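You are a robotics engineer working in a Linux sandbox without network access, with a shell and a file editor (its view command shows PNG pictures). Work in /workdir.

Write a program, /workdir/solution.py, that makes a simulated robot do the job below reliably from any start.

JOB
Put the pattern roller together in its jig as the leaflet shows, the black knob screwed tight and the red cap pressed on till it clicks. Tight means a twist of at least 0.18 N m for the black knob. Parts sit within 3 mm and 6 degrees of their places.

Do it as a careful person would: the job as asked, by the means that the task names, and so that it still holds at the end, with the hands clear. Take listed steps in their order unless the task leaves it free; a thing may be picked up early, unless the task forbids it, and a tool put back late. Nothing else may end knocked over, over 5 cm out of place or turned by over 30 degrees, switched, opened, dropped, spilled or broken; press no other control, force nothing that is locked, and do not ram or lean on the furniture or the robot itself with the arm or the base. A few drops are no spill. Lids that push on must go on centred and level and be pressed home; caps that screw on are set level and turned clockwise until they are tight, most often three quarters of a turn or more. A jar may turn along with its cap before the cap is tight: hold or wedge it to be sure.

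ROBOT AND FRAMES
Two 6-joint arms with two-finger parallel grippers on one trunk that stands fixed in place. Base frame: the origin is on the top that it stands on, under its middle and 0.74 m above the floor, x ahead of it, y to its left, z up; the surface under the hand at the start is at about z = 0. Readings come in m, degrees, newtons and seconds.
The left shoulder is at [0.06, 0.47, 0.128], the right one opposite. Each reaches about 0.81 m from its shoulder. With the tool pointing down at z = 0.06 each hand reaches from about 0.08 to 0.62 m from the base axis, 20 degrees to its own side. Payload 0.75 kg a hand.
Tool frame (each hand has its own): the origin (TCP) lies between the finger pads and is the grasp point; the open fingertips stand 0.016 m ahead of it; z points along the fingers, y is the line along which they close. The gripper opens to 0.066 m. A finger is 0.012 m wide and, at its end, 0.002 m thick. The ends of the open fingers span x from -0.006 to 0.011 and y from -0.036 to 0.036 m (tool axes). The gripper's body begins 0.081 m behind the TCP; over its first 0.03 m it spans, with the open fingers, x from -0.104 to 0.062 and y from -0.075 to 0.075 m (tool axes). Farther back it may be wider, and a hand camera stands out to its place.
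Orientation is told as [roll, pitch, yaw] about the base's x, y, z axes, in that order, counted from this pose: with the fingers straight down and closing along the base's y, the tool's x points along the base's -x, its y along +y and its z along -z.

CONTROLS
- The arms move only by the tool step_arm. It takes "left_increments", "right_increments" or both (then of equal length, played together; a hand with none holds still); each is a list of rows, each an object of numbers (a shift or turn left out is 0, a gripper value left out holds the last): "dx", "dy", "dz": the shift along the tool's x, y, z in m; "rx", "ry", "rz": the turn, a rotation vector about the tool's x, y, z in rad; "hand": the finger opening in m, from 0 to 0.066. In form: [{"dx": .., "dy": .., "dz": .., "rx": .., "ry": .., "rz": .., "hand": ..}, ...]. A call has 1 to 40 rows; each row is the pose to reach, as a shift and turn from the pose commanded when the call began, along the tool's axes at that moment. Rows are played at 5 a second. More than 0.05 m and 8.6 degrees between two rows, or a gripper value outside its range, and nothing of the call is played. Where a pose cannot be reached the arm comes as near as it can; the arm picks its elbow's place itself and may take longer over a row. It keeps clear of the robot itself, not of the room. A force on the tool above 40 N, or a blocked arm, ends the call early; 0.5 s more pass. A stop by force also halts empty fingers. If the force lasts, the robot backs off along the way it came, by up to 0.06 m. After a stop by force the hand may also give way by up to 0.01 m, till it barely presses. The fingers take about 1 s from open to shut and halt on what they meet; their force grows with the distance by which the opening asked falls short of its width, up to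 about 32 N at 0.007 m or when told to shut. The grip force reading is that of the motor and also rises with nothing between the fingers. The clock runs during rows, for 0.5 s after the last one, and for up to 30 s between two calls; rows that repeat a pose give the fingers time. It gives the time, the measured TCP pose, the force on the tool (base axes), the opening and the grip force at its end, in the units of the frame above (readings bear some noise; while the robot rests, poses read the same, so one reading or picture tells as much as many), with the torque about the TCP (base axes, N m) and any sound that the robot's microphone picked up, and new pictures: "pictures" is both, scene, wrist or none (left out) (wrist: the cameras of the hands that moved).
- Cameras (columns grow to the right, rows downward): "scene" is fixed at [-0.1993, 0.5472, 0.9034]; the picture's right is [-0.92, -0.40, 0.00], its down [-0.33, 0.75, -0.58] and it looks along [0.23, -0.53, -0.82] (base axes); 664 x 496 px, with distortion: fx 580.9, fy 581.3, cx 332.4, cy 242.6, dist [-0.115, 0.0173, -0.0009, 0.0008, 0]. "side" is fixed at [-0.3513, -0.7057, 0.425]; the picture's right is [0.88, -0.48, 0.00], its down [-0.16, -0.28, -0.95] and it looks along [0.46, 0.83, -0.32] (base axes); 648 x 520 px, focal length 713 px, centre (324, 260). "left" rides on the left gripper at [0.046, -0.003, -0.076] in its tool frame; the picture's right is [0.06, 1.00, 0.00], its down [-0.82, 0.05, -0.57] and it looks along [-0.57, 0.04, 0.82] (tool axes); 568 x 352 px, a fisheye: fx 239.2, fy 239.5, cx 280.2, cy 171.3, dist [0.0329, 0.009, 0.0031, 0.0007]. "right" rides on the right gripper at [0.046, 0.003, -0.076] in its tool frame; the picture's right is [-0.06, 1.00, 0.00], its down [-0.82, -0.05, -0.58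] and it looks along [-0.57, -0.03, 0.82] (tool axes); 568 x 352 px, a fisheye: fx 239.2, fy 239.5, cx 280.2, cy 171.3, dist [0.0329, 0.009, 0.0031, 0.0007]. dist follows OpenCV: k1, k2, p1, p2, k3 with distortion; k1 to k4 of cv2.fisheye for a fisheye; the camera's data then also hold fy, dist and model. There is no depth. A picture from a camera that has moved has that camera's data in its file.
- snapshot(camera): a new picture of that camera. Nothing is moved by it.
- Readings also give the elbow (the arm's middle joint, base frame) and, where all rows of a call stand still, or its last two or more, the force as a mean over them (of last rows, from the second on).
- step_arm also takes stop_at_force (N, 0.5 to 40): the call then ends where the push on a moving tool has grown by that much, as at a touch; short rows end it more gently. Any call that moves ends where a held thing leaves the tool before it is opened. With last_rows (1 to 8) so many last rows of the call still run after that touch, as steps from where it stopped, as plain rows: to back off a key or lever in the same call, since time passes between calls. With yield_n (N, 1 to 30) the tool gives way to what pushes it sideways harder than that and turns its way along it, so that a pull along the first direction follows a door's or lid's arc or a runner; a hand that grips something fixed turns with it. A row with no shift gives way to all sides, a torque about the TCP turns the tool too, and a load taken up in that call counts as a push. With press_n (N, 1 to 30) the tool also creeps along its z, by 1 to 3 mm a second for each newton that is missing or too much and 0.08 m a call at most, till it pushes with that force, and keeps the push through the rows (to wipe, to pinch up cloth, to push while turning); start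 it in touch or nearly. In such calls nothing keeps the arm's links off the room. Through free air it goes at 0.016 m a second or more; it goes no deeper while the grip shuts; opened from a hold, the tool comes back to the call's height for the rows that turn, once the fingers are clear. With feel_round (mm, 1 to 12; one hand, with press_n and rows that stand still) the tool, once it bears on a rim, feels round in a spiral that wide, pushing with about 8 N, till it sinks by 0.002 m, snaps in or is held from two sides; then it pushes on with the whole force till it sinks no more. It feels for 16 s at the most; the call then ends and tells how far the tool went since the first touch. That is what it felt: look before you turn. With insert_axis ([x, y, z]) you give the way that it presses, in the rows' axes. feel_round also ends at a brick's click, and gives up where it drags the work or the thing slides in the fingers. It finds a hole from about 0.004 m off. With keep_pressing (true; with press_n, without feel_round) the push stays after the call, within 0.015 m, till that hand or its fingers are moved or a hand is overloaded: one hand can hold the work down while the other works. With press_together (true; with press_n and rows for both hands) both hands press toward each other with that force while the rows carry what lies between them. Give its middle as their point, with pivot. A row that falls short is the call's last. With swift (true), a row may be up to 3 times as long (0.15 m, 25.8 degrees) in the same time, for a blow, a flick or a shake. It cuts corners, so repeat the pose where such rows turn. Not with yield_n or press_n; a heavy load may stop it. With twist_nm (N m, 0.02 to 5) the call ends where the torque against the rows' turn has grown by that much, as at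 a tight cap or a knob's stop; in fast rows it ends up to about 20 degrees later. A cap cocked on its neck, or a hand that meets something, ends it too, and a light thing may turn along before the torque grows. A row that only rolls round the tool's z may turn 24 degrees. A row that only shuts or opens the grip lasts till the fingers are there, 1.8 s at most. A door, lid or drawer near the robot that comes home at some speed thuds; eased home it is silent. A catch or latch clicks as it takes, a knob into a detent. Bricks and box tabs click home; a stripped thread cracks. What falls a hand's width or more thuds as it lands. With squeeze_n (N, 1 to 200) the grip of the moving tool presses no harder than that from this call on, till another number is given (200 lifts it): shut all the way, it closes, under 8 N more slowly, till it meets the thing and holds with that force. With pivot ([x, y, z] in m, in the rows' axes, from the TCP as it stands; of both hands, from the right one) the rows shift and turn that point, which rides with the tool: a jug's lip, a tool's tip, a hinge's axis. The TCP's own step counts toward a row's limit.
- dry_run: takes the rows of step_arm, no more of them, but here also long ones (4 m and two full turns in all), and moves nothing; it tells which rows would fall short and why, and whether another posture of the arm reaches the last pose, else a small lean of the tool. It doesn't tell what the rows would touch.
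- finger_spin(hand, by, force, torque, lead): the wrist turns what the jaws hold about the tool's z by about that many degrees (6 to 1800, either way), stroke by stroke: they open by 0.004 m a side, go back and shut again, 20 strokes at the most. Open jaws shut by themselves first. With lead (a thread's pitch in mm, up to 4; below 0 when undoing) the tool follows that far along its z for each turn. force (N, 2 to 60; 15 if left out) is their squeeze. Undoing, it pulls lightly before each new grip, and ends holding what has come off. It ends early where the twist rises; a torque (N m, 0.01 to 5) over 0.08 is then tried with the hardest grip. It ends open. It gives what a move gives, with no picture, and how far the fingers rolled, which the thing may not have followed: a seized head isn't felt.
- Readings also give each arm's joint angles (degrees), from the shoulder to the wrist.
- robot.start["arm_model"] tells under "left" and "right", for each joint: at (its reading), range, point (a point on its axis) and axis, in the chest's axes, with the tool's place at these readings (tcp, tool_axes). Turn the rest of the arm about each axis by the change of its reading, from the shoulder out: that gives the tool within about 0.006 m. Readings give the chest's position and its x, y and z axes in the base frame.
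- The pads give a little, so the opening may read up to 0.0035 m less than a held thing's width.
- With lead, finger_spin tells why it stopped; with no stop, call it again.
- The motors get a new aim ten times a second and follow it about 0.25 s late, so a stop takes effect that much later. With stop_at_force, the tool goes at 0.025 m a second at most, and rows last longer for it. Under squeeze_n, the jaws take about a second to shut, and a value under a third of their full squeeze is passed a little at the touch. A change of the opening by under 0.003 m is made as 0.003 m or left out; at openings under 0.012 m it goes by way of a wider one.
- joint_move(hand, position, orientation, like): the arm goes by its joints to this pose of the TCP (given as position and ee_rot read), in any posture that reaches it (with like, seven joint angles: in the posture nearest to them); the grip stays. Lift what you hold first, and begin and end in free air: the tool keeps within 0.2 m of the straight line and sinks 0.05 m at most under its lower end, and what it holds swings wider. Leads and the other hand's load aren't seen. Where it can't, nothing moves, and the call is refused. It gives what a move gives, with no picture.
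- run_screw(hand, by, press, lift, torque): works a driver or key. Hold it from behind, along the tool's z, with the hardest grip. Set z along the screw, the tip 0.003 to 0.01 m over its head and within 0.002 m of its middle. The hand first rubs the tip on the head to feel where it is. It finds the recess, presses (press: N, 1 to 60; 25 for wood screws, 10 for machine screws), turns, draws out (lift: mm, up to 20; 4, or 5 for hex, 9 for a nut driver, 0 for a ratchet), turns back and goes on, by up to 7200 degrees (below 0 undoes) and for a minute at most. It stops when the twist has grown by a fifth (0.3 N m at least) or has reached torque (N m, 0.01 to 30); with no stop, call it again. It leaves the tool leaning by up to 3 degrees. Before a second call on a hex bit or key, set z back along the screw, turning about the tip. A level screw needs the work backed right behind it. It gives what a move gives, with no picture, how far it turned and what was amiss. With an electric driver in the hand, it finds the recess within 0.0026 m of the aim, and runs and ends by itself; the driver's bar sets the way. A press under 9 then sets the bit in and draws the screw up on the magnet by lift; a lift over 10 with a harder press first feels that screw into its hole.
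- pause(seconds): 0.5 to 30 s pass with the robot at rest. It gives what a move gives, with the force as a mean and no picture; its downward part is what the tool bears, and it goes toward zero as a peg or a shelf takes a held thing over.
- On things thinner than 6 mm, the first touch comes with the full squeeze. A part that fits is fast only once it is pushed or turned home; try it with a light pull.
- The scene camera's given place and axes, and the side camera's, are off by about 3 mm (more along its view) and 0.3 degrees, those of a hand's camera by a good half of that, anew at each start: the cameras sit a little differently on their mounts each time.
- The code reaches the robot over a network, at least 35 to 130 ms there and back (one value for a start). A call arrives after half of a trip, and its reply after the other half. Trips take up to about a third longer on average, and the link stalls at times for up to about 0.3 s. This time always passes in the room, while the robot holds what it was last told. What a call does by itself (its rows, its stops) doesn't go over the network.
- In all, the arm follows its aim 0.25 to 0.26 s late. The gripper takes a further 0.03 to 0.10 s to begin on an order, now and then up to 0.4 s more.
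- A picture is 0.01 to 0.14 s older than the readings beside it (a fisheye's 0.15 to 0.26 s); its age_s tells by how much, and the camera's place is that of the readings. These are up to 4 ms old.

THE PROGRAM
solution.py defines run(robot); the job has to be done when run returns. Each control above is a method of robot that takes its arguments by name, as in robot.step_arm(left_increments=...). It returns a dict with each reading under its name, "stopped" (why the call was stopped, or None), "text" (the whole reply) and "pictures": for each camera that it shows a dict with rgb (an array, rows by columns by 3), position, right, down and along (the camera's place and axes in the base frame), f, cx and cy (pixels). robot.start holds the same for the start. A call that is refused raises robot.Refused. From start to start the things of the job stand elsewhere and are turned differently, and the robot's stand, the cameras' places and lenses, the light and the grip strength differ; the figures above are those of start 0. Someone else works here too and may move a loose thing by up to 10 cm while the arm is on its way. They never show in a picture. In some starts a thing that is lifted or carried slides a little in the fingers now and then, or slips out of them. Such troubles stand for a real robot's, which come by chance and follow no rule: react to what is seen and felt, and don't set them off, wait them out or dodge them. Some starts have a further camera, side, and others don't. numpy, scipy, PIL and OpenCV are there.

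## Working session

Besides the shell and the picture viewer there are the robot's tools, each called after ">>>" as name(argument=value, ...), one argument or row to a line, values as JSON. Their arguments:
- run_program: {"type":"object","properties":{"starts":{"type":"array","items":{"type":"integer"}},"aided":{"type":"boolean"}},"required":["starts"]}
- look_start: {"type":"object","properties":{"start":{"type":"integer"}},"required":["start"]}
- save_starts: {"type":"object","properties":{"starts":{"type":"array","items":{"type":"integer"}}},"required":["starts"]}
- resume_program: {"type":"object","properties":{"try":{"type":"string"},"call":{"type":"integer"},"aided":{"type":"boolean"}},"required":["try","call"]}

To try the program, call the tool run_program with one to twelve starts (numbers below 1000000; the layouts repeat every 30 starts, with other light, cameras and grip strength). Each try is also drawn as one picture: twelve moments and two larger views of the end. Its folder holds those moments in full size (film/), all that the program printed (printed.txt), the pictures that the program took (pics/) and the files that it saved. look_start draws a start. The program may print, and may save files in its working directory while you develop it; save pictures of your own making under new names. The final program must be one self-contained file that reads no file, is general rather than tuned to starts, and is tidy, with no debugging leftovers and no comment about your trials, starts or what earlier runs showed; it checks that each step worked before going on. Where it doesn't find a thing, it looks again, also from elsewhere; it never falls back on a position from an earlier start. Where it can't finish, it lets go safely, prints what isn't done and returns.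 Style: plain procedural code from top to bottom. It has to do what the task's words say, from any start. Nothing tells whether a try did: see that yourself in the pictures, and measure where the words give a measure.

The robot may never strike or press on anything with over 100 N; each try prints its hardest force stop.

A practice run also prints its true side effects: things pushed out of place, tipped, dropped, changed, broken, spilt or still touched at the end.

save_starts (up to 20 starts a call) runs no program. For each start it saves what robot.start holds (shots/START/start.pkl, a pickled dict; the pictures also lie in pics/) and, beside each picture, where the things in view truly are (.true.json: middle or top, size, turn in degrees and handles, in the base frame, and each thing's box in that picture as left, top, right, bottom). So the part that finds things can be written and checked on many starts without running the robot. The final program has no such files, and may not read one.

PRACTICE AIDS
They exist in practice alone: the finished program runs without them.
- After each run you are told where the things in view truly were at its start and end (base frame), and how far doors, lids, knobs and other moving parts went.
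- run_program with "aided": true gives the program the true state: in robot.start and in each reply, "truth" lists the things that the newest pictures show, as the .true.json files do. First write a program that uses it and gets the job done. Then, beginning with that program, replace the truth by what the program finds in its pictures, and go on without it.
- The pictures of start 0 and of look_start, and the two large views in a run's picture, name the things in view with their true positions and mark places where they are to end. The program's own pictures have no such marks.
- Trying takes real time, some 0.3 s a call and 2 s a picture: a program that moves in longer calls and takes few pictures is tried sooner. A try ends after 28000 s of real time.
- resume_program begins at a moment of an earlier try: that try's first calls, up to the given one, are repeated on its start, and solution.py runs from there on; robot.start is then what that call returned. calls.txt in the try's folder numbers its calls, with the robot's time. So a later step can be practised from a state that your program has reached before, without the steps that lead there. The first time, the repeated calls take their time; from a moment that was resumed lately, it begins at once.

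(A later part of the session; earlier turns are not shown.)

View /workdir/dev/a.png

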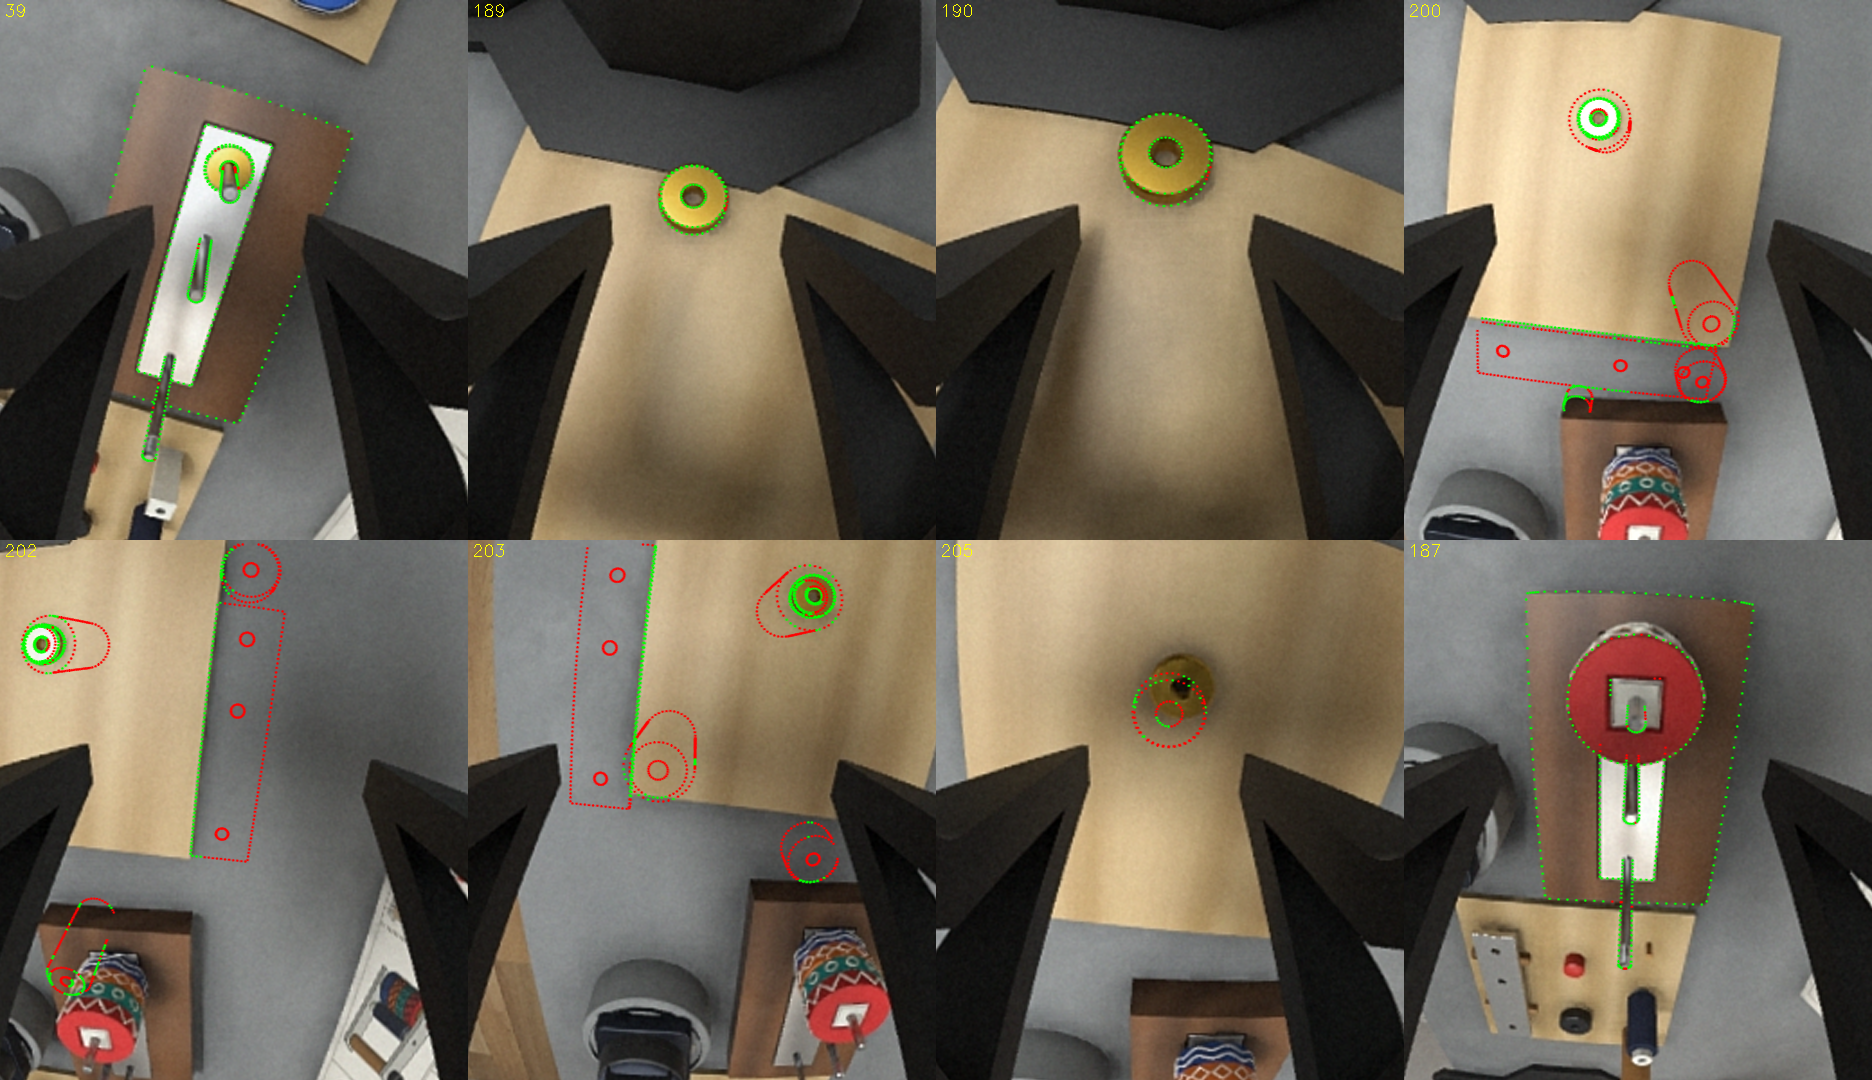

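```bash
cd /workdir && wc -l src/* dev/*.py dev/*.sh && cat src/00_head.py src/10_geometry.py src/20_shapes.py src/25_things.py
```

```text
    42 src/00_head.py
    77 src/10_geometry.py
    96 src/20_shapes.py
    72 src/25_things.py
   177 src/30_vision.py
   203 src/40_belief.py
   191 src/50_motion.py
    97 src/60_plan.py
    53 src/70_find.py
   144 src/80_work.py
    22 dev/an1.py
    30 dev/an2.py
    29 dev/an3.py
    19 dev/an4.py
    60 dev/base.py
    15 dev/cam.py
    11 dev/crop.py
    29 dev/e1.py
    38 dev/e2.py
    30 dev/e3.py
    40 dev/e4.py
    13 dev/f1.py
    17 dev/f2.py
    12 dev/f3.py
    28 dev/f4.py
    15 dev/f5.py
    12 dev/f6.py
    35 dev/f7.py
    20 dev/fing.py
    22 dev/g1.py
    22 dev/g2.py
    21 dev/g3.py
    19 dev/g4.py
    14 dev/h1.py
    52 dev/hook.py
     8 dev/k1.py
    18 dev/k2.py
    25 dev/k3.py
    33 dev/k4.py
    14 dev/k5.py
    11 dev/k6.py
    16 dev/k7.py
    24 dev/kin.py
    23 dev/leaf.py
    40 dev/lib.py
    12 dev/mont.py
    19 dev/ov.py
     4 dev/sub.py
    17 dev/survey.py
    33 dev/t1.py
    28 dev/t2.py
    96 dev/t3.py
    35 dev/t4.py
    27 dev/t5.py
    57 dev/trk.py
     3 dev/build.sh
     3 dev/tr.sh
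  2323 total
"""Puts the pattern roller together in its jig, with both arms and their hand cameras."""
from types import SimpleNamespace

import cv2
import numpy as np
from scipy.linalg import block_diag
from scipy.spatial.transform import Rotation

MM = 0.001
DEG = np.pi / 180

# Measures of the roller in mm, in the jig's frame. A pin is its place along the frame and the height of its tip.
AXLE, INK_PIN, POST = (57, 119), (17, 109), (-58, 117)
FRAME_TOP = 31
CORE_TOP = 95

# The leaflet: part, arm, place along the frame, height where it meets its pin, height of its seat,
# and how high above its foot the fingertips take it.
LEAFLET = [
    ('collar', 'left', AXLE[0], AXLE[1], FRAME_TOP, 2.3),
    ('core', 'right', AXLE[0], AXLE[1], 39, 35),
    ('blue ring', 'left', AXLE[0], CORE_TOP, 39, 4.5),
    ('orange ring', 'left', AXLE[0], CORE_TOP, 53, 4.5),
    ('teal ring', 'left', AXLE[0], CORE_TOP, 67, 4.5),
    ('red ring', 'left', AXLE[0], CORE_TOP, 81, 4.5),
    ('collar', 'left', AXLE[0], AXLE[1], CORE_TOP, 2.3),
    ('grip', 'right', POST[0], POST[1], FRAME_TOP, 48),
    ('ink roller', 'right', INK_PIN[0], INK_PIN[1], FRAME_TOP, 46),
    ('side plate', 'right', 0, AXLE[1], 103, 1.5),
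    ('red cap', 'right', AXLE[0], AXLE[1], 109, 4),
    ('knob', 'right', POST[0], POST[1], 109, 7),
]

# Heights in m: what a loose part may stand on, and where the foot of a carried part travels.
TABLE, BOARD, BATTENS, JIG_TOP = 0.0, 0.008, 0.016, 0.030
TRAVEL = 0.145


class Setback(Exception):
    """A step did not go as it should."""


# ---------------------------------------------------------------- poses and arm kinematics

inv = np.linalg.inv
norm = np.linalg.norm


def turn(vector):
    return cv2.Rodrigues(np.asarray(vector, float))[0]


def pose(position=(0, 0, 0), rotation=np.eye(3)):
    result = np.eye(4)
    result[:3, :3], result[:3, 3] = rotation, position
    return result


def shift(x=0.0, y=0.0, z=0.0, yaw=0.0):
    return pose((x, y, z), turn((0, 0, yaw)))


def motion(step):
    """The pose that a shift and a rotation vector describe."""
    return pose(step[:3], turn(step[3:]))


def step_of(transform):
    return np.r_[transform[:3, 3], Rotation.from_matrix(transform[:3, :3]).as_rotvec()]


def carry(transform, points):
    return np.asarray(points) @ transform[:3, :3].T + transform[:3, 3]


def yaw_of(transform):
    return np.arctan2(transform[1, 0], transform[0, 0])


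def upright(transform):
    return shift(*transform[:3, 3], yaw_of(transform))


def wrap(angle, period=2 * np.pi):
    return (angle + period / 2) % period - period / 2


def spread(*sigmas):
    """Covariance of a pose from three deviations in mm and three in degrees."""
    return np.diag(np.square(np.array(sigmas, float) * [MM, MM, MM, DEG, DEG, DEG]))


def tool_axes(roll, pitch, yaw):
    return Rotation.from_euler('xyz', (roll, pitch, yaw), degrees=True).as_matrix() @ np.diag([-1.0, 1.0, -1.0])


def forward(arm, joints):
    """The tool's pose at these joint angles, and its Jacobian."""
    chain, axes, points = np.eye(4), [], []
    for axis, point, angle in zip(arm.axes, arm.points, joints - arm.zero):
        axes.append(chain[:3, :3] @ axis)
        points.append(carry(chain, point))
        rotation = turn(axis * angle)
        chain = chain @ pose(point - rotation @ point, rotation)
    tool = chain @ arm.tool_at_zero
    return tool, np.vstack([np.cross(axes, tool[:3, 3] - points).T, np.transpose(axes)])


def inverse(arm, target, joints):
    for _ in range(30):
        tool, jacobian = forward(arm, joints)
        error = step_of(pose(target[:3, 3] - tool[:3, 3], target[:3, :3] @ tool[:3, :3].T))
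        if norm(error) < 1e-6:
            break
        change = np.linalg.solve(jacobian.T @ jacobian + 1e-6 * np.eye(6), jacobian.T @ error)
        joints = joints + change * min(1, 0.3 / norm(change))
    return joints


# ---------------------------------------------------------------- shapes of the things
# A shape is a list of convex solids (to tell what hides what) and a table of short edge pieces:
# point, direction, the normals of the two faces that meet there, whether the crease shows,
# the colour step that is expected across it (zeros where any will do) and by how many pixels it shows inward.

ANY = (0, 0, 0, 0)
BRIGHTER = (0.58, 0.58, 0.58, 0)


def pieces(starts, ends, first, second, crease, contrast, spacing):
    rows = []
    for a, b, one, two in zip(starts, ends, first, second):
        length = norm(b - a)
        count = max(1, int(length / spacing))
        for share in (np.arange(count) + 0.5) / count:
            rows.append(np.r_[a + share * (b - a), (b - a) / length, one, two, crease, contrast])
    return rows


def circle(radius, z, y=0.0):
    angles = np.linspace(0, 2 * np.pi, int(20 + 1.6 * radius), endpoint=False)
    return np.c_[radius * np.cos(angles), y + radius * np.sin(angles), z + 0 * angles] * MM


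def oblong(half_x, half_y, z):
    return np.array([(half_x, half_y, z), (-half_x, half_y, z), (-half_x, -half_y, z), (half_x, -half_y, z)]) * MM


def solid(loops, creases=(-1,), contrast=ANY, spacing=2.5 * MM):
    """A convex solid through outlines that are given from the bottom up."""
    loops, up = np.array(loops), np.tile((0.0, 0.0, 1.0), (len(loops[0]), 1))
    onward = np.roll(loops, -1, 1)
    walls = np.cross(onward[:-1] - loops[:-1], loops[1:] - loops[:-1])
    faces = np.concatenate([[-up], walls / norm(walls, axis=2, keepdims=True), [up]])
    rows = []
    for level, loop in enumerate(loops):
        shows = level - len(loops) in creases
        rows += pieces(loop, onward[level], faces[level], faces[level + 1], shows, contrast, spacing)
        if level and norm(loop[0] - loops[level - 1, 0]) > 3 * MM:
            rows += pieces(loops[level - 1], loop, faces[level], np.roll(faces[level], 1, 0), 0, contrast, spacing)
    anchors = np.concatenate([loops[:1], loops])
    planes = np.c_[faces.reshape(-1, 3), np.sum(faces * anchors, 2).ravel()]
    return SimpleNamespace(edges=np.array(rows), planes=[planes[len(up) - 1:1 - len(up)]])


def lathed(profile, y=0.0, **options):
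    unit = circle(max(radius for radius, _ in profile), 0)
    return solid([unit * radius * MM / unit[0, 0] + (0, y * MM, z * MM) for radius, z in profile], **options)


def hole(loop, contrast=ANY):
    up = np.tile((0.0, 0.0, 1.0), (len(loop), 1))
    return SimpleNamespace(edges=np.array(pieces(np.roll(loop, -1, 0), loop, up, up, 1, contrast, 2.5 * MM)), planes=[])


def pierced(body, loops):
    """A convex body with a chamfered hole through it, whose outlines are given from the bottom up."""
    bore = solid([loop[::-1] for loop in loops], creases=(-2,), spacing=1.8 * MM)
    walls = bore.planes[0][1:-1].reshape(len(loops) - 1, -1, 4)
    return SimpleNamespace(edges=np.vstack([body.edges, bore.edges]),
                           planes=[np.vstack([body.planes[0], side]) for side in walls.transpose(1, 0, 2)])


def joined(*parts):
    return SimpleNamespace(edges=np.vstack([part.edges for part in parts]),
                           planes=[planes for part in parts for planes in part.planes])


def hidden(shape, points, eye, margin):
    """Which points lie behind the shape, grown by the margin, as seen from the eye (all in its frame)."""
    result = np.zeros(len(points), bool)
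    for planes in shape.planes:
        height = points @ planes[:, :3].T - planes[:, 3] - margin
        rate = (eye - points) @ planes[:, :3].T
        with np.errstate(divide='ignore', invalid='ignore'):
            crossing = -height / rate
        enter = np.where(rate < 0, crossing, 0).max(1)
        leave = np.where(rate >= 0, crossing, 1).min(1)
        result |= np.maximum(enter, 0) < np.minimum(leave, 1)
    return result


def visible_edges(shape, eye):
    """The edge pieces that show from the eye, each with the direction that leads off its face."""
    edges = shape.edges
    first = np.sum((eye - edges[:, :3]) * edges[:, 6:9], 1) > 0
    second = np.sum((eye - edges[:, :3]) * edges[:, 9:12], 1) > 0
    keep = (first != second) | (first & (edges[:, 12] > 0))
    edges = edges[keep]
    outward = np.where(second[keep, None], np.cross(edges[:, 3:6], edges[:, 9:12]), -np.cross(edges[:, 3:6], edges[:, 6:9]))
    flipped = np.sum(outward * (edges[:, 6:9] - edges[:, 9:12]), 1) * np.where(second[keep], 1, -1) < -1e-9
    outward[flipped] *= -1
    clear = ~hidden(shape, edges[:, :3], eye, -0.2 * MM)
    return edges[clear, :3], edges[clear, 3:6], outward[clear], edges[clear, 13:]


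def pin_shape(y, top):
    pin = lathed([(3, FRAME_TOP), (3, top - 1), (2, top)], y, creases=(), spacing=3.5 * MM)
    pin.edges = pin.edges[pin.edges[:, 2] > (FRAME_TOP + 1) * MM]
    return pin


def jig_shape():
    frame = solid([oblong(18, 75, 30), oblong(18, 75, FRAME_TOP)], contrast=(0.15, 0.45, 0.88, 0.5), spacing=3.5 * MM)
    frame.edges = frame.edges[frame.edges[:, 2] > 30.5 * MM]
    block = solid([oblong(55, 95, 0), oblong(55, 95, 30)], creases=(), contrast=(1.0, 0, -1.2, 0), spacing=6 * MM)
    return joined(frame, block, *(pin_shape(*pin) for pin in (AXLE, INK_PIN, POST)))


def fingers_shape(gap):
    tips = []
    for side in (-1, 1):
        loops = [oblong(16.0, 7.7, -24) + (0.65 * MM, side * (gap / 2 + 11.5 * MM), 0),
                 oblong(4.95, 0.85, 16.2) + (3.75 * MM, side * (gap / 2 + 0.8 * MM), 0)]
        tips.append(solid(loops, creases=(), contrast=(-0.58, -0.58, -0.58, 0), spacing=1.5 * MM))
        tips[-1].edges = tips[-1].edges[tips[-1].edges[:, 2] > -20 * MM]
    return joined(*tips)


def kind(shape, face, width, height, colour, leeway, period=0, flats=0):
    """A sort of thing: its shape with the origin under its middle, the outlines of its top and that top's colour.

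    It fits the same way every period degrees and can be gripped every flats degrees; 0 stands for any angle."""
    return SimpleNamespace(shape=shape, face=face, width=width * MM, height=height * MM, colour=np.array(colour),
                           leeway=np.array(leeway), period=period * DEG, flats=flats * DEG)


def ring_kind(colour):
    body = lathed([(25.3, 0), (25, 13), (24, 14)], creases=(-2,))
    body.edges = body.edges[np.abs(body.edges[:, 2] - 13 * MM) < 0.01 * MM]
    bore = [oblong(half, half, z) for half, z in ((10.75, 0), (9.25, 2), (9.25, 12.8), (10.75, 14))]
    return kind(pierced(body, bore), [circle(25, 14), oblong(9.8, 9.8, 14)], 51, 14, colour, (0.3, 0.22, 0.8), 90)


def round_kind(profile, bore, colour, leeway, *more):
    radius, height = profile[-1]
    face = [circle(radius, height)] + [circle(bore, height)] * (bore > 0)
    shape = joined(lathed(profile, spacing=2 * MM), *(hole(loop, BRIGHTER) for loop in face[1:]), *more)
    return kind(shape, face, 2 * max(radius for radius, _ in profile), height, colour, leeway)


def all_kinds():
    core = [oblong(7.8, 7.8, 56), circle(3.2, 56)]
    plate = [oblong(18, 75, 6)] + [circle(3.75, 6, y) for y, _ in (AXLE, INK_PIN, POST)]
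    kinds = {
        'jig': kind(jig_shape(), [oblong(55, 95, 30), oblong(18, 75, 30)], 110, 30, (0.38, -0.25, 0), (0.15, 0.13, 0.6), 360),
        'blue ring': ring_kind((-0.45, 0.6, -0.5)),
        'orange ring': ring_kind((0.52, -0.58, 0)),
        'teal ring': ring_kind((-1.1, 0, -0.3)),
        'red ring': ring_kind((0.95, 0, -0.2)),
        'collar': round_kind([(11.9, 0), (11.9, 7.3), (11.3, 8)], 4.3, (0.2, -0.7, 0), (0.13, 0.27, 1.0)),
        'core': kind(joined(solid([oblong(9, 9, 0), oblong(9, 9, 54), core[0]]), hole(core[1], BRIGHTER)),
                     core, 18, 56, (0.02, -0.04, 0.4), (0.1, 0.1, 0.4), 90, 90),
        'grip': round_kind([(14, 0), (14, 68), (11, 72)], 3.75, (0.24, -0.34, 0.05), (0.1, 0.13, 0.5)),
        'ink roller': round_kind([(8, 64), (8, 71)], 3.5, (0.02, -0.04, 0.4), (0.1, 0.1, 0.4), lathed([(13, 7), (13, 64)])),
        'side plate': kind(joined(solid([oblong(18, 75, 0), plate[0]]), *(hole(loop, BRIGHTER) for loop in plate[1:])),
                           plate, 36, 6, (0, 0, 0.3), (0.12, 0.12, 1.0), 360, 180),
        'red cap': round_kind([(9, 0), (9, 14)], 0, (0.8, -0.12, -0.2), (0.3, 0.18, 0.8)),
        'knob': round_kind([(15.5, 0), (15.5, 17), (14.6, 18)], 3.8, (0, 0, -0.6), (0.15, 0.15, 0.9)),
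    }
    kinds['ink roller'].width = 26 * MM
    return kinds


KINDS = all_kinds()
HOLD = shift(3.75 * MM, 0, 16 * MM)  # the point of the tool where the fingertips bear on a part
```

```bash
cd /workdir && cat src/30_vision.py src/40_belief.py
```

```text
# ---------------------------------------------------------------- fitting shapes to pictures

EDGE_NOISE = 0.4
EDGE_COUNT = 40


def project(lens, points):
    """Pixels of points that are given in the frame of a fisheye camera."""
    radius = np.hypot(points[..., 0], points[..., 1]) + 1e-12
    angle = np.arctan2(radius, points[..., 2])
    scale = angle * np.polyval([*lens['dist'][::-1], 1], angle ** 2) / radius
    return points[..., :2] * scale[..., None] * (lens['f'], lens['fy']) + (lens['cx'], lens['cy'])


def sample(image, pixels, border=cv2.BORDER_REPLICATE):
    pixels = np.float32(pixels)
    return cv2.remap(image, pixels[..., 0], pixels[..., 1], cv2.INTER_LINEAR, borderMode=border)


def edge_profiles(view, shape, placed, reach, screens):
    """Edge strength across every visible piece of a shape, and how each piece moves with the shape's pose."""
    points, along, outward, contrast = visible_edges(shape, inv(placed)[:3, 3])
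    seen = carry(placed, points)
    pixels = project(view.lens, seen)
    keep = sample(view.clear, pixels[None], cv2.BORDER_CONSTANT)[0] > 0.99 if len(pixels) else np.zeros(0, bool)
    for other, where in screens:
        keep &= ~hidden(other, carry(inv(where), seen), inv(where)[:3, 3], 0.8 * MM)
    if keep.sum() < 8:
        return None
    points, along, outward, contrast, pixels = points[keep], along[keep], outward[keep], contrast[keep], pixels[keep]
    slopes = np.stack([project(view.lens, carry(placed, points + 1e-5 * axis)) - pixels for axis in np.eye(3)], 2) / 1e-5
    tangent = np.einsum('nij,nj->ni', slopes, along)
    tangent /= norm(tangent, axis=1, keepdims=True) + 1e-9
    normal = tangent[:, ::-1] * (1, -1)
    normal *= np.sign(np.einsum('ni,nij,nj->n', normal, slopes, outward))[:, None]
    gradient = np.einsum('ni,nij->nj', normal, slopes)
    pixels, contrast = pixels - contrast[:, 3:] * normal, contrast[:, :3]
    offsets = np.arange(-reach - 1, reach + 1.1, 0.5)
    line = pixels[:, None] + offsets[:, None] * normal[:, None]
    colours = np.mean([sample(view.image, line + aside * tangent[:, None]) for aside in (-1.2, 0, 1.2)], 0)
    change = colours[:, :-2] - colours[:, 2:]
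    strength = np.where(contrast.any(1)[:, None], np.einsum('nmc,nc->nm', change, contrast), norm(change, axis=2))
    padded = np.pad(colours.mean(2), ((0, 0), (1, 1)), 'edge')
    peak = (strength[:, 1:-1] >= strength[:, :-2]) & (strength[:, 1:-1] > strength[:, 2:])
    bend = strength[:, :-2] - 2 * strength[:, 1:-1] + strength[:, 2:]
    place = offsets[2:-2] + 0.25 * (strength[:, :-2] - strength[:, 2:]) / np.minimum(bend, -1e-6) * peak
    relative = (strength[:, 1:-1] - 2.5) / (padded[:, 3:-3] + 40)
    weight = peak * np.sqrt(np.clip(relative / 0.25, 0, 1)) * sample(view.clear, line[:, 2:-2], cv2.BORDER_CONSTANT)
    return SimpleNamespace(place=place, weight=weight, jacobian=np.c_[gradient, np.cross(points, gradient)],
                           points=points, pixels=pixels, normal=normal)


def fit(view, shape, guess, covariance, screens=()):
    """The pose of a shape in the camera's frame: a search within the covariance, then least squares.

    Gives the pose, the information that the picture holds on it, and the share of its edges that were found."""
    random = np.random.default_rng(0)
    root, stiffness, placed = np.linalg.cholesky(covariance), inv(covariance), guess
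    lost = SimpleNamespace(pose=guess, information=np.zeros((6, 6)), share=0.0, count=0)
    edges = edge_profiles(view, shape, placed, 2, screens)
    if edges is None:
        return lost
    doubt = np.sqrt(np.mean(np.sum((edges.jacobian @ root) ** 2, 1)))
    while doubt > 0.6:
        reach = int(min(3 * doubt + 3, 40))
        edges = edge_profiles(view, shape, placed, reach, screens)
        if edges is None:
            return lost
        grid = np.arange(-reach, reach + 0.1, 0.5)
        blur = max(0.7, doubt / 3.5)
        score = (edges.weight[:, :, None] * np.exp(-0.5 * ((grid[:, None] - grid) / blur) ** 2)).max(1)
        steps = np.r_[np.zeros((1, 6)), random.normal(size=(2500, 6)) @ root.T]
        index = np.clip(np.rint(2 * (steps @ edges.jacobian.T + reach)).astype(int), 0, len(grid) - 1)
        strayed = steps + step_of(inv(guess) @ placed)
        merit = 40 * score[np.arange(len(score)), index].mean(1) - 0.5 * np.sum(strayed @ stiffness * strayed, 1)
        placed = placed @ motion(steps[merit.argmax()])
        known = edges.jacobian.T @ edges.jacobian / len(score)
        root = np.linalg.cholesky(inv(inv(root @ root.T) + known / (0.35 * doubt) ** 2))
        doubt = np.sqrt(np.mean(np.sum((edges.jacobian @ root) ** 2, 1)))
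    for width in (1.5, 1.1, 0.8, 0.6, 0.6):
        edges = edge_profiles(view, shape, placed, 4, screens)
        if edges is None:
            return lost
        rows = np.arange(len(edges.place))
        best = (edges.weight * np.exp(-0.5 * (edges.place / (1.5 * width)) ** 2)).argmax(1)
        miss, found = edges.place[rows, best], edges.weight[rows, best]
        weight = found / (1 + (miss / width) ** 2) ** 2
        weight = weight / (EDGE_NOISE ** 2 * max(1, weight.sum() / EDGE_COUNT))
        information = edges.jacobian.T * weight @ edges.jacobian
        pull = edges.jacobian.T @ (weight * miss) - stiffness @ step_of(inv(guess) @ placed)
        placed = placed @ motion(np.linalg.solve(information + stiffness, pull))
    good = (np.abs(miss) < 1.0) & (found > 0.25)
    return SimpleNamespace(pose=placed, information=information, share=good.mean(), count=int(good.sum()),
                           edges=edges, miss=miss, found=found)


def clear_part(lens, mount, gap):
    """1 where a hand's picture shows the room, 0 on the fingers and outside the lens's circle."""
    wedge = [(9, 0, 16), (-1, 0, 16), (9, 2, 16), (-1, 2, 16), (-27, 7, -58), (22, 7, -58), (21, 27, -46), (-22, 27, -46)]
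    root = [(-27, 7, -58), (25, 8, -44), (26, 22, -46), (25, 27, -55), (20, 30, -72), (-27, 30, -72), (20, 8, -72)]
    clear = np.zeros(lens['rgb'].shape[:2], np.float32)
    cv2.circle(clear, (int(lens['cx']), int(lens['cy'])), 276, 1.0, -1)
    clear[[0, 1, -2, -1]] = 0
    fingers = np.zeros(clear.shape, np.uint8)
    shares = np.linspace(0, 1, 6)[:, None, None, None]
    for side in (-1, 1):
        for corners in (wedge, root):
            corners = (np.array(corners) * MM + (0, gap / 2, 0)) * (1, side, 1)
            points = (shares * corners[:, None] + (1 - shares) * corners).reshape(-1, 3)
            pixels = np.rint(project(lens, carry(inv(mount), points))).astype(np.int32)
            cv2.fillConvexPoly(fingers, cv2.convexHull(pixels), 1)
    return clear * (1 - cv2.dilate(fingers, np.ones((7, 7))))


def view_of(lens, mount, gap):
    """A picture, and its tones: log red over green, log blue over green and log brightness, with grey at zero."""
    image = cv2.GaussianBlur(np.float32(lens['rgb']), (0, 0), 0.6)
    clear = clear_part(lens, mount, gap)
    logs = np.log(cv2.GaussianBlur(image, (0, 0), 0.8) + 10)
    tones = np.dstack([logs[..., 0] - logs[..., 1], logs[..., 2] - logs[..., 1], logs.mean(2)])
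    shown = tones[(clear > 0) & (tones[..., 2] > 4)]
    grey = shown[norm(shown[:, :2], axis=1) < 0.17]
    tones -= np.median(grey, 0) if len(grey) > 500 else np.float32((0, 0, 4.8))
    return SimpleNamespace(lens=lens, image=image, clear=clear, tones=tones)


def likeness(tones, sort):
    return np.exp(-0.5 * np.sum(((tones - sort.colour) / sort.leeway) ** 2, -1)).astype(np.float32)


def directions(image):
    """The edges of a picture as doubled angles, so that both of their senses count alike."""
    slope_x, slope_y = (np.atleast_3d(cv2.Sobel(image, cv2.CV_32F, *order)) / 8 for order in ((1, 0), (0, 1)))
    return (slope_x ** 2 - slope_y ** 2).sum(2), (2 * slope_x * slope_y).sum(2), (slope_x ** 2 + slope_y ** 2).sum(2)


def candidates(view, camera, sort, middle, reach, count):
    """The likeliest poses of a thing that stands near a point, from the picture redrawn as seen from straight above."""
    size = np.abs(sort.face[0][:, :2]).max()
    cell = max(0.8 * MM, size / 45)
    margin = int(norm(sort.face[0][:, :2], axis=1).max() / cell) + 8
    line = np.arange(-int(reach / cell) - margin, int(reach / cell) + margin + 1) * cell
    ground = np.dstack([*np.meshgrid(line, line), np.full((len(line),) * 2, sort.height)]) + middle
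    pixels = project(view.lens, carry(inv(camera), ground))
    tones, clear = sample(view.tones, pixels), sample(view.clear, pixels, cv2.BORDER_CONSTANT)
    alike = likeness(tones, sort) * clear
    cosine, sine, power = directions(tones)
    cosine, sine = (part * clear / (power + 0.03 ** 2) for part in (cosine, sine))
    yaws = np.arange(0, sort.period or 1e-3, max(5 * DEG, 3.5 * MM / size))
    scores = []
    for yaw in yaws:
        face = np.zeros((2 * margin + 1,) * 2, np.uint8)
        loops = [np.rint(16 * (carry(shift(yaw=yaw), loop)[:, :2] / cell + margin)).astype(np.int32) for loop in sort.face]
        cv2.fillPoly(face, loops, 1, shift=4)
        around = np.float32(cv2.dilate(face, np.ones((11, 11))) - face)
        face = np.float32(face)
        rim_cosine, rim_sine, rim = directions(cv2.GaussianBlur(face, (0, 0), 0.7))
        outline = cv2.filter2D(cosine, -1, rim_cosine / rim.sum()) + cv2.filter2D(sine, -1, rim_sine / rim.sum())
        scores.append(outline + cv2.filter2D(alike, -1, face / face.sum() - 0.6 * around / around.sum()))
    scores = np.array(scores)[:, margin:-margin, margin:-margin]
    best, line, poses = scores.max(0), line[margin:-margin], []
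    for _ in range(count):
        row, column = np.unravel_index(best.argmax(), best.shape)
        if best[row, column] < 0.25:
            break
        poses.append(shift(middle[0] + line[column], middle[1] + line[row], middle[2], yaws[scores[:, row, column].argmax()]))
        cv2.circle(best, (int(column), int(row)), int(sort.width / 2 / cell), 0, -1)
    return poses


def top_tones(view, sort, placed):
    """Tones of points spread over the top of a thing, where the picture shows them."""
    outer = np.concatenate([sort.face[0] * (share, share, 1) for share in (0.7, 0.8, 0.9)])
    pixels = project(view.lens, carry(placed, outer))[None]
    return sample(view.tones, pixels)[sample(view.clear, pixels, cv2.BORDER_CONSTANT) > 0.99]


# ---------------------------------------------------------------- where hand, jig and part truly are
# Each arm keeps a Kalman filter of five times six numbers: the offsets of its joint readings, of its camera on
# the mount and of the jig, the error of the present reading, and the offset of the part that it is going for.

OFFSETS, MOUNT, JIG, READING, PART = (slice(first, first + 6) for first in range(0, 30, 6))
JOINTS = [0, 1, 3, 4, 5, 6]


def make_arm(start, side):
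    model, lens = start['arm_model'][side], start['pictures'][side]
    chest = pose(start['chest position'], np.transpose(start['chest axes']))
    axes = np.array(model['axis'])[JOINTS] @ chest[:3, :3].T
    tool = chest @ pose(model['tcp'], Rotation.from_matrix(np.transpose(model['tool_axes'])).as_matrix())
    facing = Rotation.from_matrix(np.transpose([lens['right'], lens['down'], lens['along']])).as_matrix()
    zero = np.radians(model['at'])[JOINTS]
    doubt = block_diag(np.eye(6) * (3 * DEG) ** 2, spread(1.5, 1.5, 1.5, 0.25, 0.25, 0.25), np.zeros((18, 18)))
    return SimpleNamespace(side=side, sign=1 if side == 'left' else -1, zero=zero, joints=zero, tool_at_zero=tool,
                           axes=axes / norm(axes, axis=1, keepdims=True), limits=np.radians(model['range'])[JOINTS],
                           points=carry(chest, np.array(model['point'])[JOINTS]),
                           mount=inv(tool) @ pose(lens['position'], facing), state=np.zeros(30), doubt=doubt,
                           jig=None, part=None, load=None, placed=[], around=[])


def renew(arm, block, doubt):
    arm.state[block], arm.doubt[block], arm.doubt[:, block] = 0, 0, 0
    arm.doubt[block, block] = doubt


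def take_reading(arm, reply):
    read = pose(reply[arm.side + '_position'], tool_axes(*reply[arm.side + '_ee_rot']))
    joints = inverse(arm, read, np.radians(reply[arm.side + '_joint angles'])[JOINTS])
    travel = norm(joints - arm.joints)
    if travel > 1e-5:
        arm.doubt[OFFSETS, OFFSETS] += np.eye(6) * travel * (0.1 * DEG) ** 2
        renew(arm, READING, spread(0.15, 0.15, 0.2, 0.07, 0.07, 0.07))
    arm.joints, arm.gap = joints, reply[arm.side + '_finger_gap']


def tool_pose(arm, state=None):
    state = arm.state if state is None else state
    return forward(arm, arm.joints + state[OFFSETS])[0] @ motion(state[READING])


def mount_pose(arm, state=None):
    return arm.mount @ motion((arm.state if state is None else state)[MOUNT])


def camera_pose(arm, state=None):
    return tool_pose(arm, state) @ mount_pose(arm, state)


def jig_pose(arm, state=None):
    return arm.jig @ motion((arm.state if state is None else state)[JIG])


def part_pose(arm, state=None):
    return arm.part @ motion((arm.state if state is None else state)[PART])


def in_camera(arm, pose_of):
    """Turns a function that gives a pose from a state into one that gives it in the camera's frame."""
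    return lambda state: inv(camera_pose(arm, state)) @ pose_of(arm, state)


def slopes_of(predict, state):
    back = inv(predict(state))
    return np.transpose([step_of(back @ predict(state + 1e-4 * unit)) for unit in np.eye(len(state))]) / 1e-4


def expected_doubt(arm, predict, own):
    slopes = slopes_of(predict, arm.state)
    return slopes @ arm.doubt @ slopes.T + own


def learn(arm, predict, own, result):
    """Takes a fit into the filter. predict gives the fitted pose from a state, own is the doubt of that."""
    state = arm.state
    for _ in range(3):
        slopes = slopes_of(predict, state)
        before = slopes @ arm.doubt @ slopes.T + own
        gain = arm.doubt @ slopes.T @ inv(before)
        state = arm.state + gain @ (step_of(inv(predict(state)) @ result.pose) + slopes @ (state - arm.state))
    after = inv(inv(before) + result.information)
    arm.state, arm.doubt = state, arm.doubt - gain @ (before - after) @ gain.T


def track(arm, view, shape, predict, own, screens=(), share=0.6, count=12):
    """Fits a shape where the filter expects it, and learns from it if enough of its edges show there."""
    result = fit(view, shape, predict(arm.state), expected_doubt(arm, predict, own), screens)
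    if result.share < share or result.count < count:
        return False
    learn(arm, predict, own, result)
    return True


def learn_mount(arm, view):
    whole = SimpleNamespace(lens=view.lens, image=view.image, clear=np.ones_like(view.clear))
    return track(arm, whole, fingers_shape(arm.gap), lambda state: inv(mount_pose(arm, state)),
                 spread(0.1, 0.1, 0.1, 0.05, 0.05, 0.05), share=0.7)


def screens_of(arm, jig=True, load=True):
    """What may hide something from the hand's camera, as shapes with their poses in the camera's frame."""
    screens = [(arm.load.sort.shape, inv(mount_pose(arm)) @ arm.load.pose)] if load and arm.load else []
    if arm.jig is not None:
        seen = inv(camera_pose(arm)) @ jig_pose(arm)
        screens += [(part.sort.shape, seen @ part.pose) for part in arm.placed] + [(KINDS['jig'].shape, seen)] * jig
    return screens


def track_jig(arm, view, pushes=(0.2, 6)):
    """Follows the jig, which may have been pushed by about so many mm."""
    doubt = arm.doubt
    for push in pushes:
        arm.doubt = doubt.copy()
        arm.doubt[JIG, JIG] += spread(push, push, 0, 0, 0, push / 2)
        if track(arm, view, KINDS['jig'].shape, in_camera(arm, jig_pose), spread(0.05, 0.05, 0.1, 0.03, 0.03, 0.03),
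                 screens_of(arm, jig=False), count=30):
            return True
    arm.doubt = doubt
    return False


def discover_jig(arm, view, middle, reach):
    """Looks for the jig without knowing where it is, either way round."""
    sort, camera, best = KINDS['jig'], camera_pose(arm), None
    for found in candidates(view, camera, sort, middle, reach, 2):
        for guess in (found, found @ shift(yaw=np.pi)):
            seen = inv(camera) @ guess
            for doubt in (spread(4, 4, 8, 4, 4, 3), spread(2, 2, 4, 3, 3, 1)):
                result = fit(view, sort.shape, seen, doubt, [(part.sort.shape, seen @ part.pose) for part in arm.placed])
                seen = result.pose
            if result.share > 0.7 and result.count > (best.count if best else 70):
                best = result
    if best:
        arm.jig = upright(camera @ best.pose)
        arm.jig[2, 3] = TABLE
        renew(arm, JIG, spread(20, 20, 1, 0.1, 0.1, 6))
        learn(arm, in_camera(arm, jig_pose), spread(0.5, 0.5, 0.5, 0.3, 0.3, 0.3), best)
    return best is not None


def range_doubt(sort, seen):
    """The doubt of a fit along the line of sight, where half a pixel in size makes millimetres."""
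    sight = inv(seen)[:3, 3] - (0, 0, sort.height)
    error = np.r_[sight, 0, 0, 0] * norm(sight) / (200 * sort.width)
    return np.outer(error, error)


def locate(arm, view, sort, middle, reach):
    """Things of a sort that stand near a point and at about its height, the surest first."""
    camera, screens, things = camera_pose(arm), screens_of(arm), []
    for guess in candidates(view, camera, sort, np.array(middle), reach, 3):
        seen = inv(camera) @ guess
        result = fit(view, sort.shape, seen, spread(2, 2, 2, 0.5, 0.5, 5 if sort.period else 0.01), screens)
        tones = top_tones(view, sort, result.pose)
        if result.count >= 12 and len(tones):
            merit = result.share * float(likeness(np.median(tones, 0), sort)) ** 0.25
            things.append(SimpleNamespace(sort=sort, pose=upright(camera @ result.pose), fit=result, merit=merit))
    return sorted(things, key=lambda thing: -thing.merit)


def follow_part(arm, thing):
    """Takes a thing that was just located into the filter."""
    arm.part = thing.pose
    renew(arm, PART, spread(10, 10, 6, 0.3, 0.3, 8 if thing.sort.period else 0.01))
    own = spread(0.3, 0.3, 0.3, 0.3, 0.3, 1) + 4 * range_doubt(thing.sort, thing.fit.pose)
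    learn(arm, in_camera(arm, part_pose), own, thing.fit)


def track_part(arm, view, sort):
    predict = in_camera(arm, part_pose)
    own = spread(0.15, 0.15, 0.15, 0.3, 0.3, 0.5) + range_doubt(sort, predict(arm.state))
    return track(arm, view, sort.shape, predict, own, screens_of(arm), share=0.5)


def rest_part(arm, supports):
    """Tells the filter that the part stands on the nearest of these heights, if one is near."""
    height = part_pose(arm)[2, 3]
    miss = min((support - height for support in supports), key=abs)
    if abs(miss) < 4.5 * MM:
        index = PART.start + 2
        gain = arm.doubt[index] / (arm.doubt[index, index] + (0.4 * MM) ** 2)
        arm.state, arm.doubt = arm.state + gain * miss, arm.doubt - np.outer(gain, arm.doubt[index])


def see_load(arm, view):
    """Measures how the held part sits between the fingers, where it may have slid or swung."""
    load, mount = arm.load, mount_pose(arm)
    slopes = slopes_of(lambda step: HOLD @ motion(step) @ inv(HOLD) @ load.pose, np.zeros(6))
    best = None
    for slide in (spread(0.15, 0.05, 0.15, 0.1, 0.2, 0.1), spread(3, 0.3, 3, 2, 6, 2)):
        doubt = load.doubt + slopes @ slide @ slopes.T
        doubt[5, 5] += (slide[0, 0] / load.sort.width ** 2) * (load.sort.flats == 0 < load.sort.period)
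        result = fit(view, load.sort.shape, inv(mount) @ load.pose, doubt, screens_of(arm, load=False))
        if best is None or result.count > best.count * 1.12 + 2:
            best, prior = result, doubt
    if best.share < 0.45 or best.count < 10:
        return False
    load.pose, load.doubt = mount @ best.pose, inv(inv(prior) + best.information)
    return True
```

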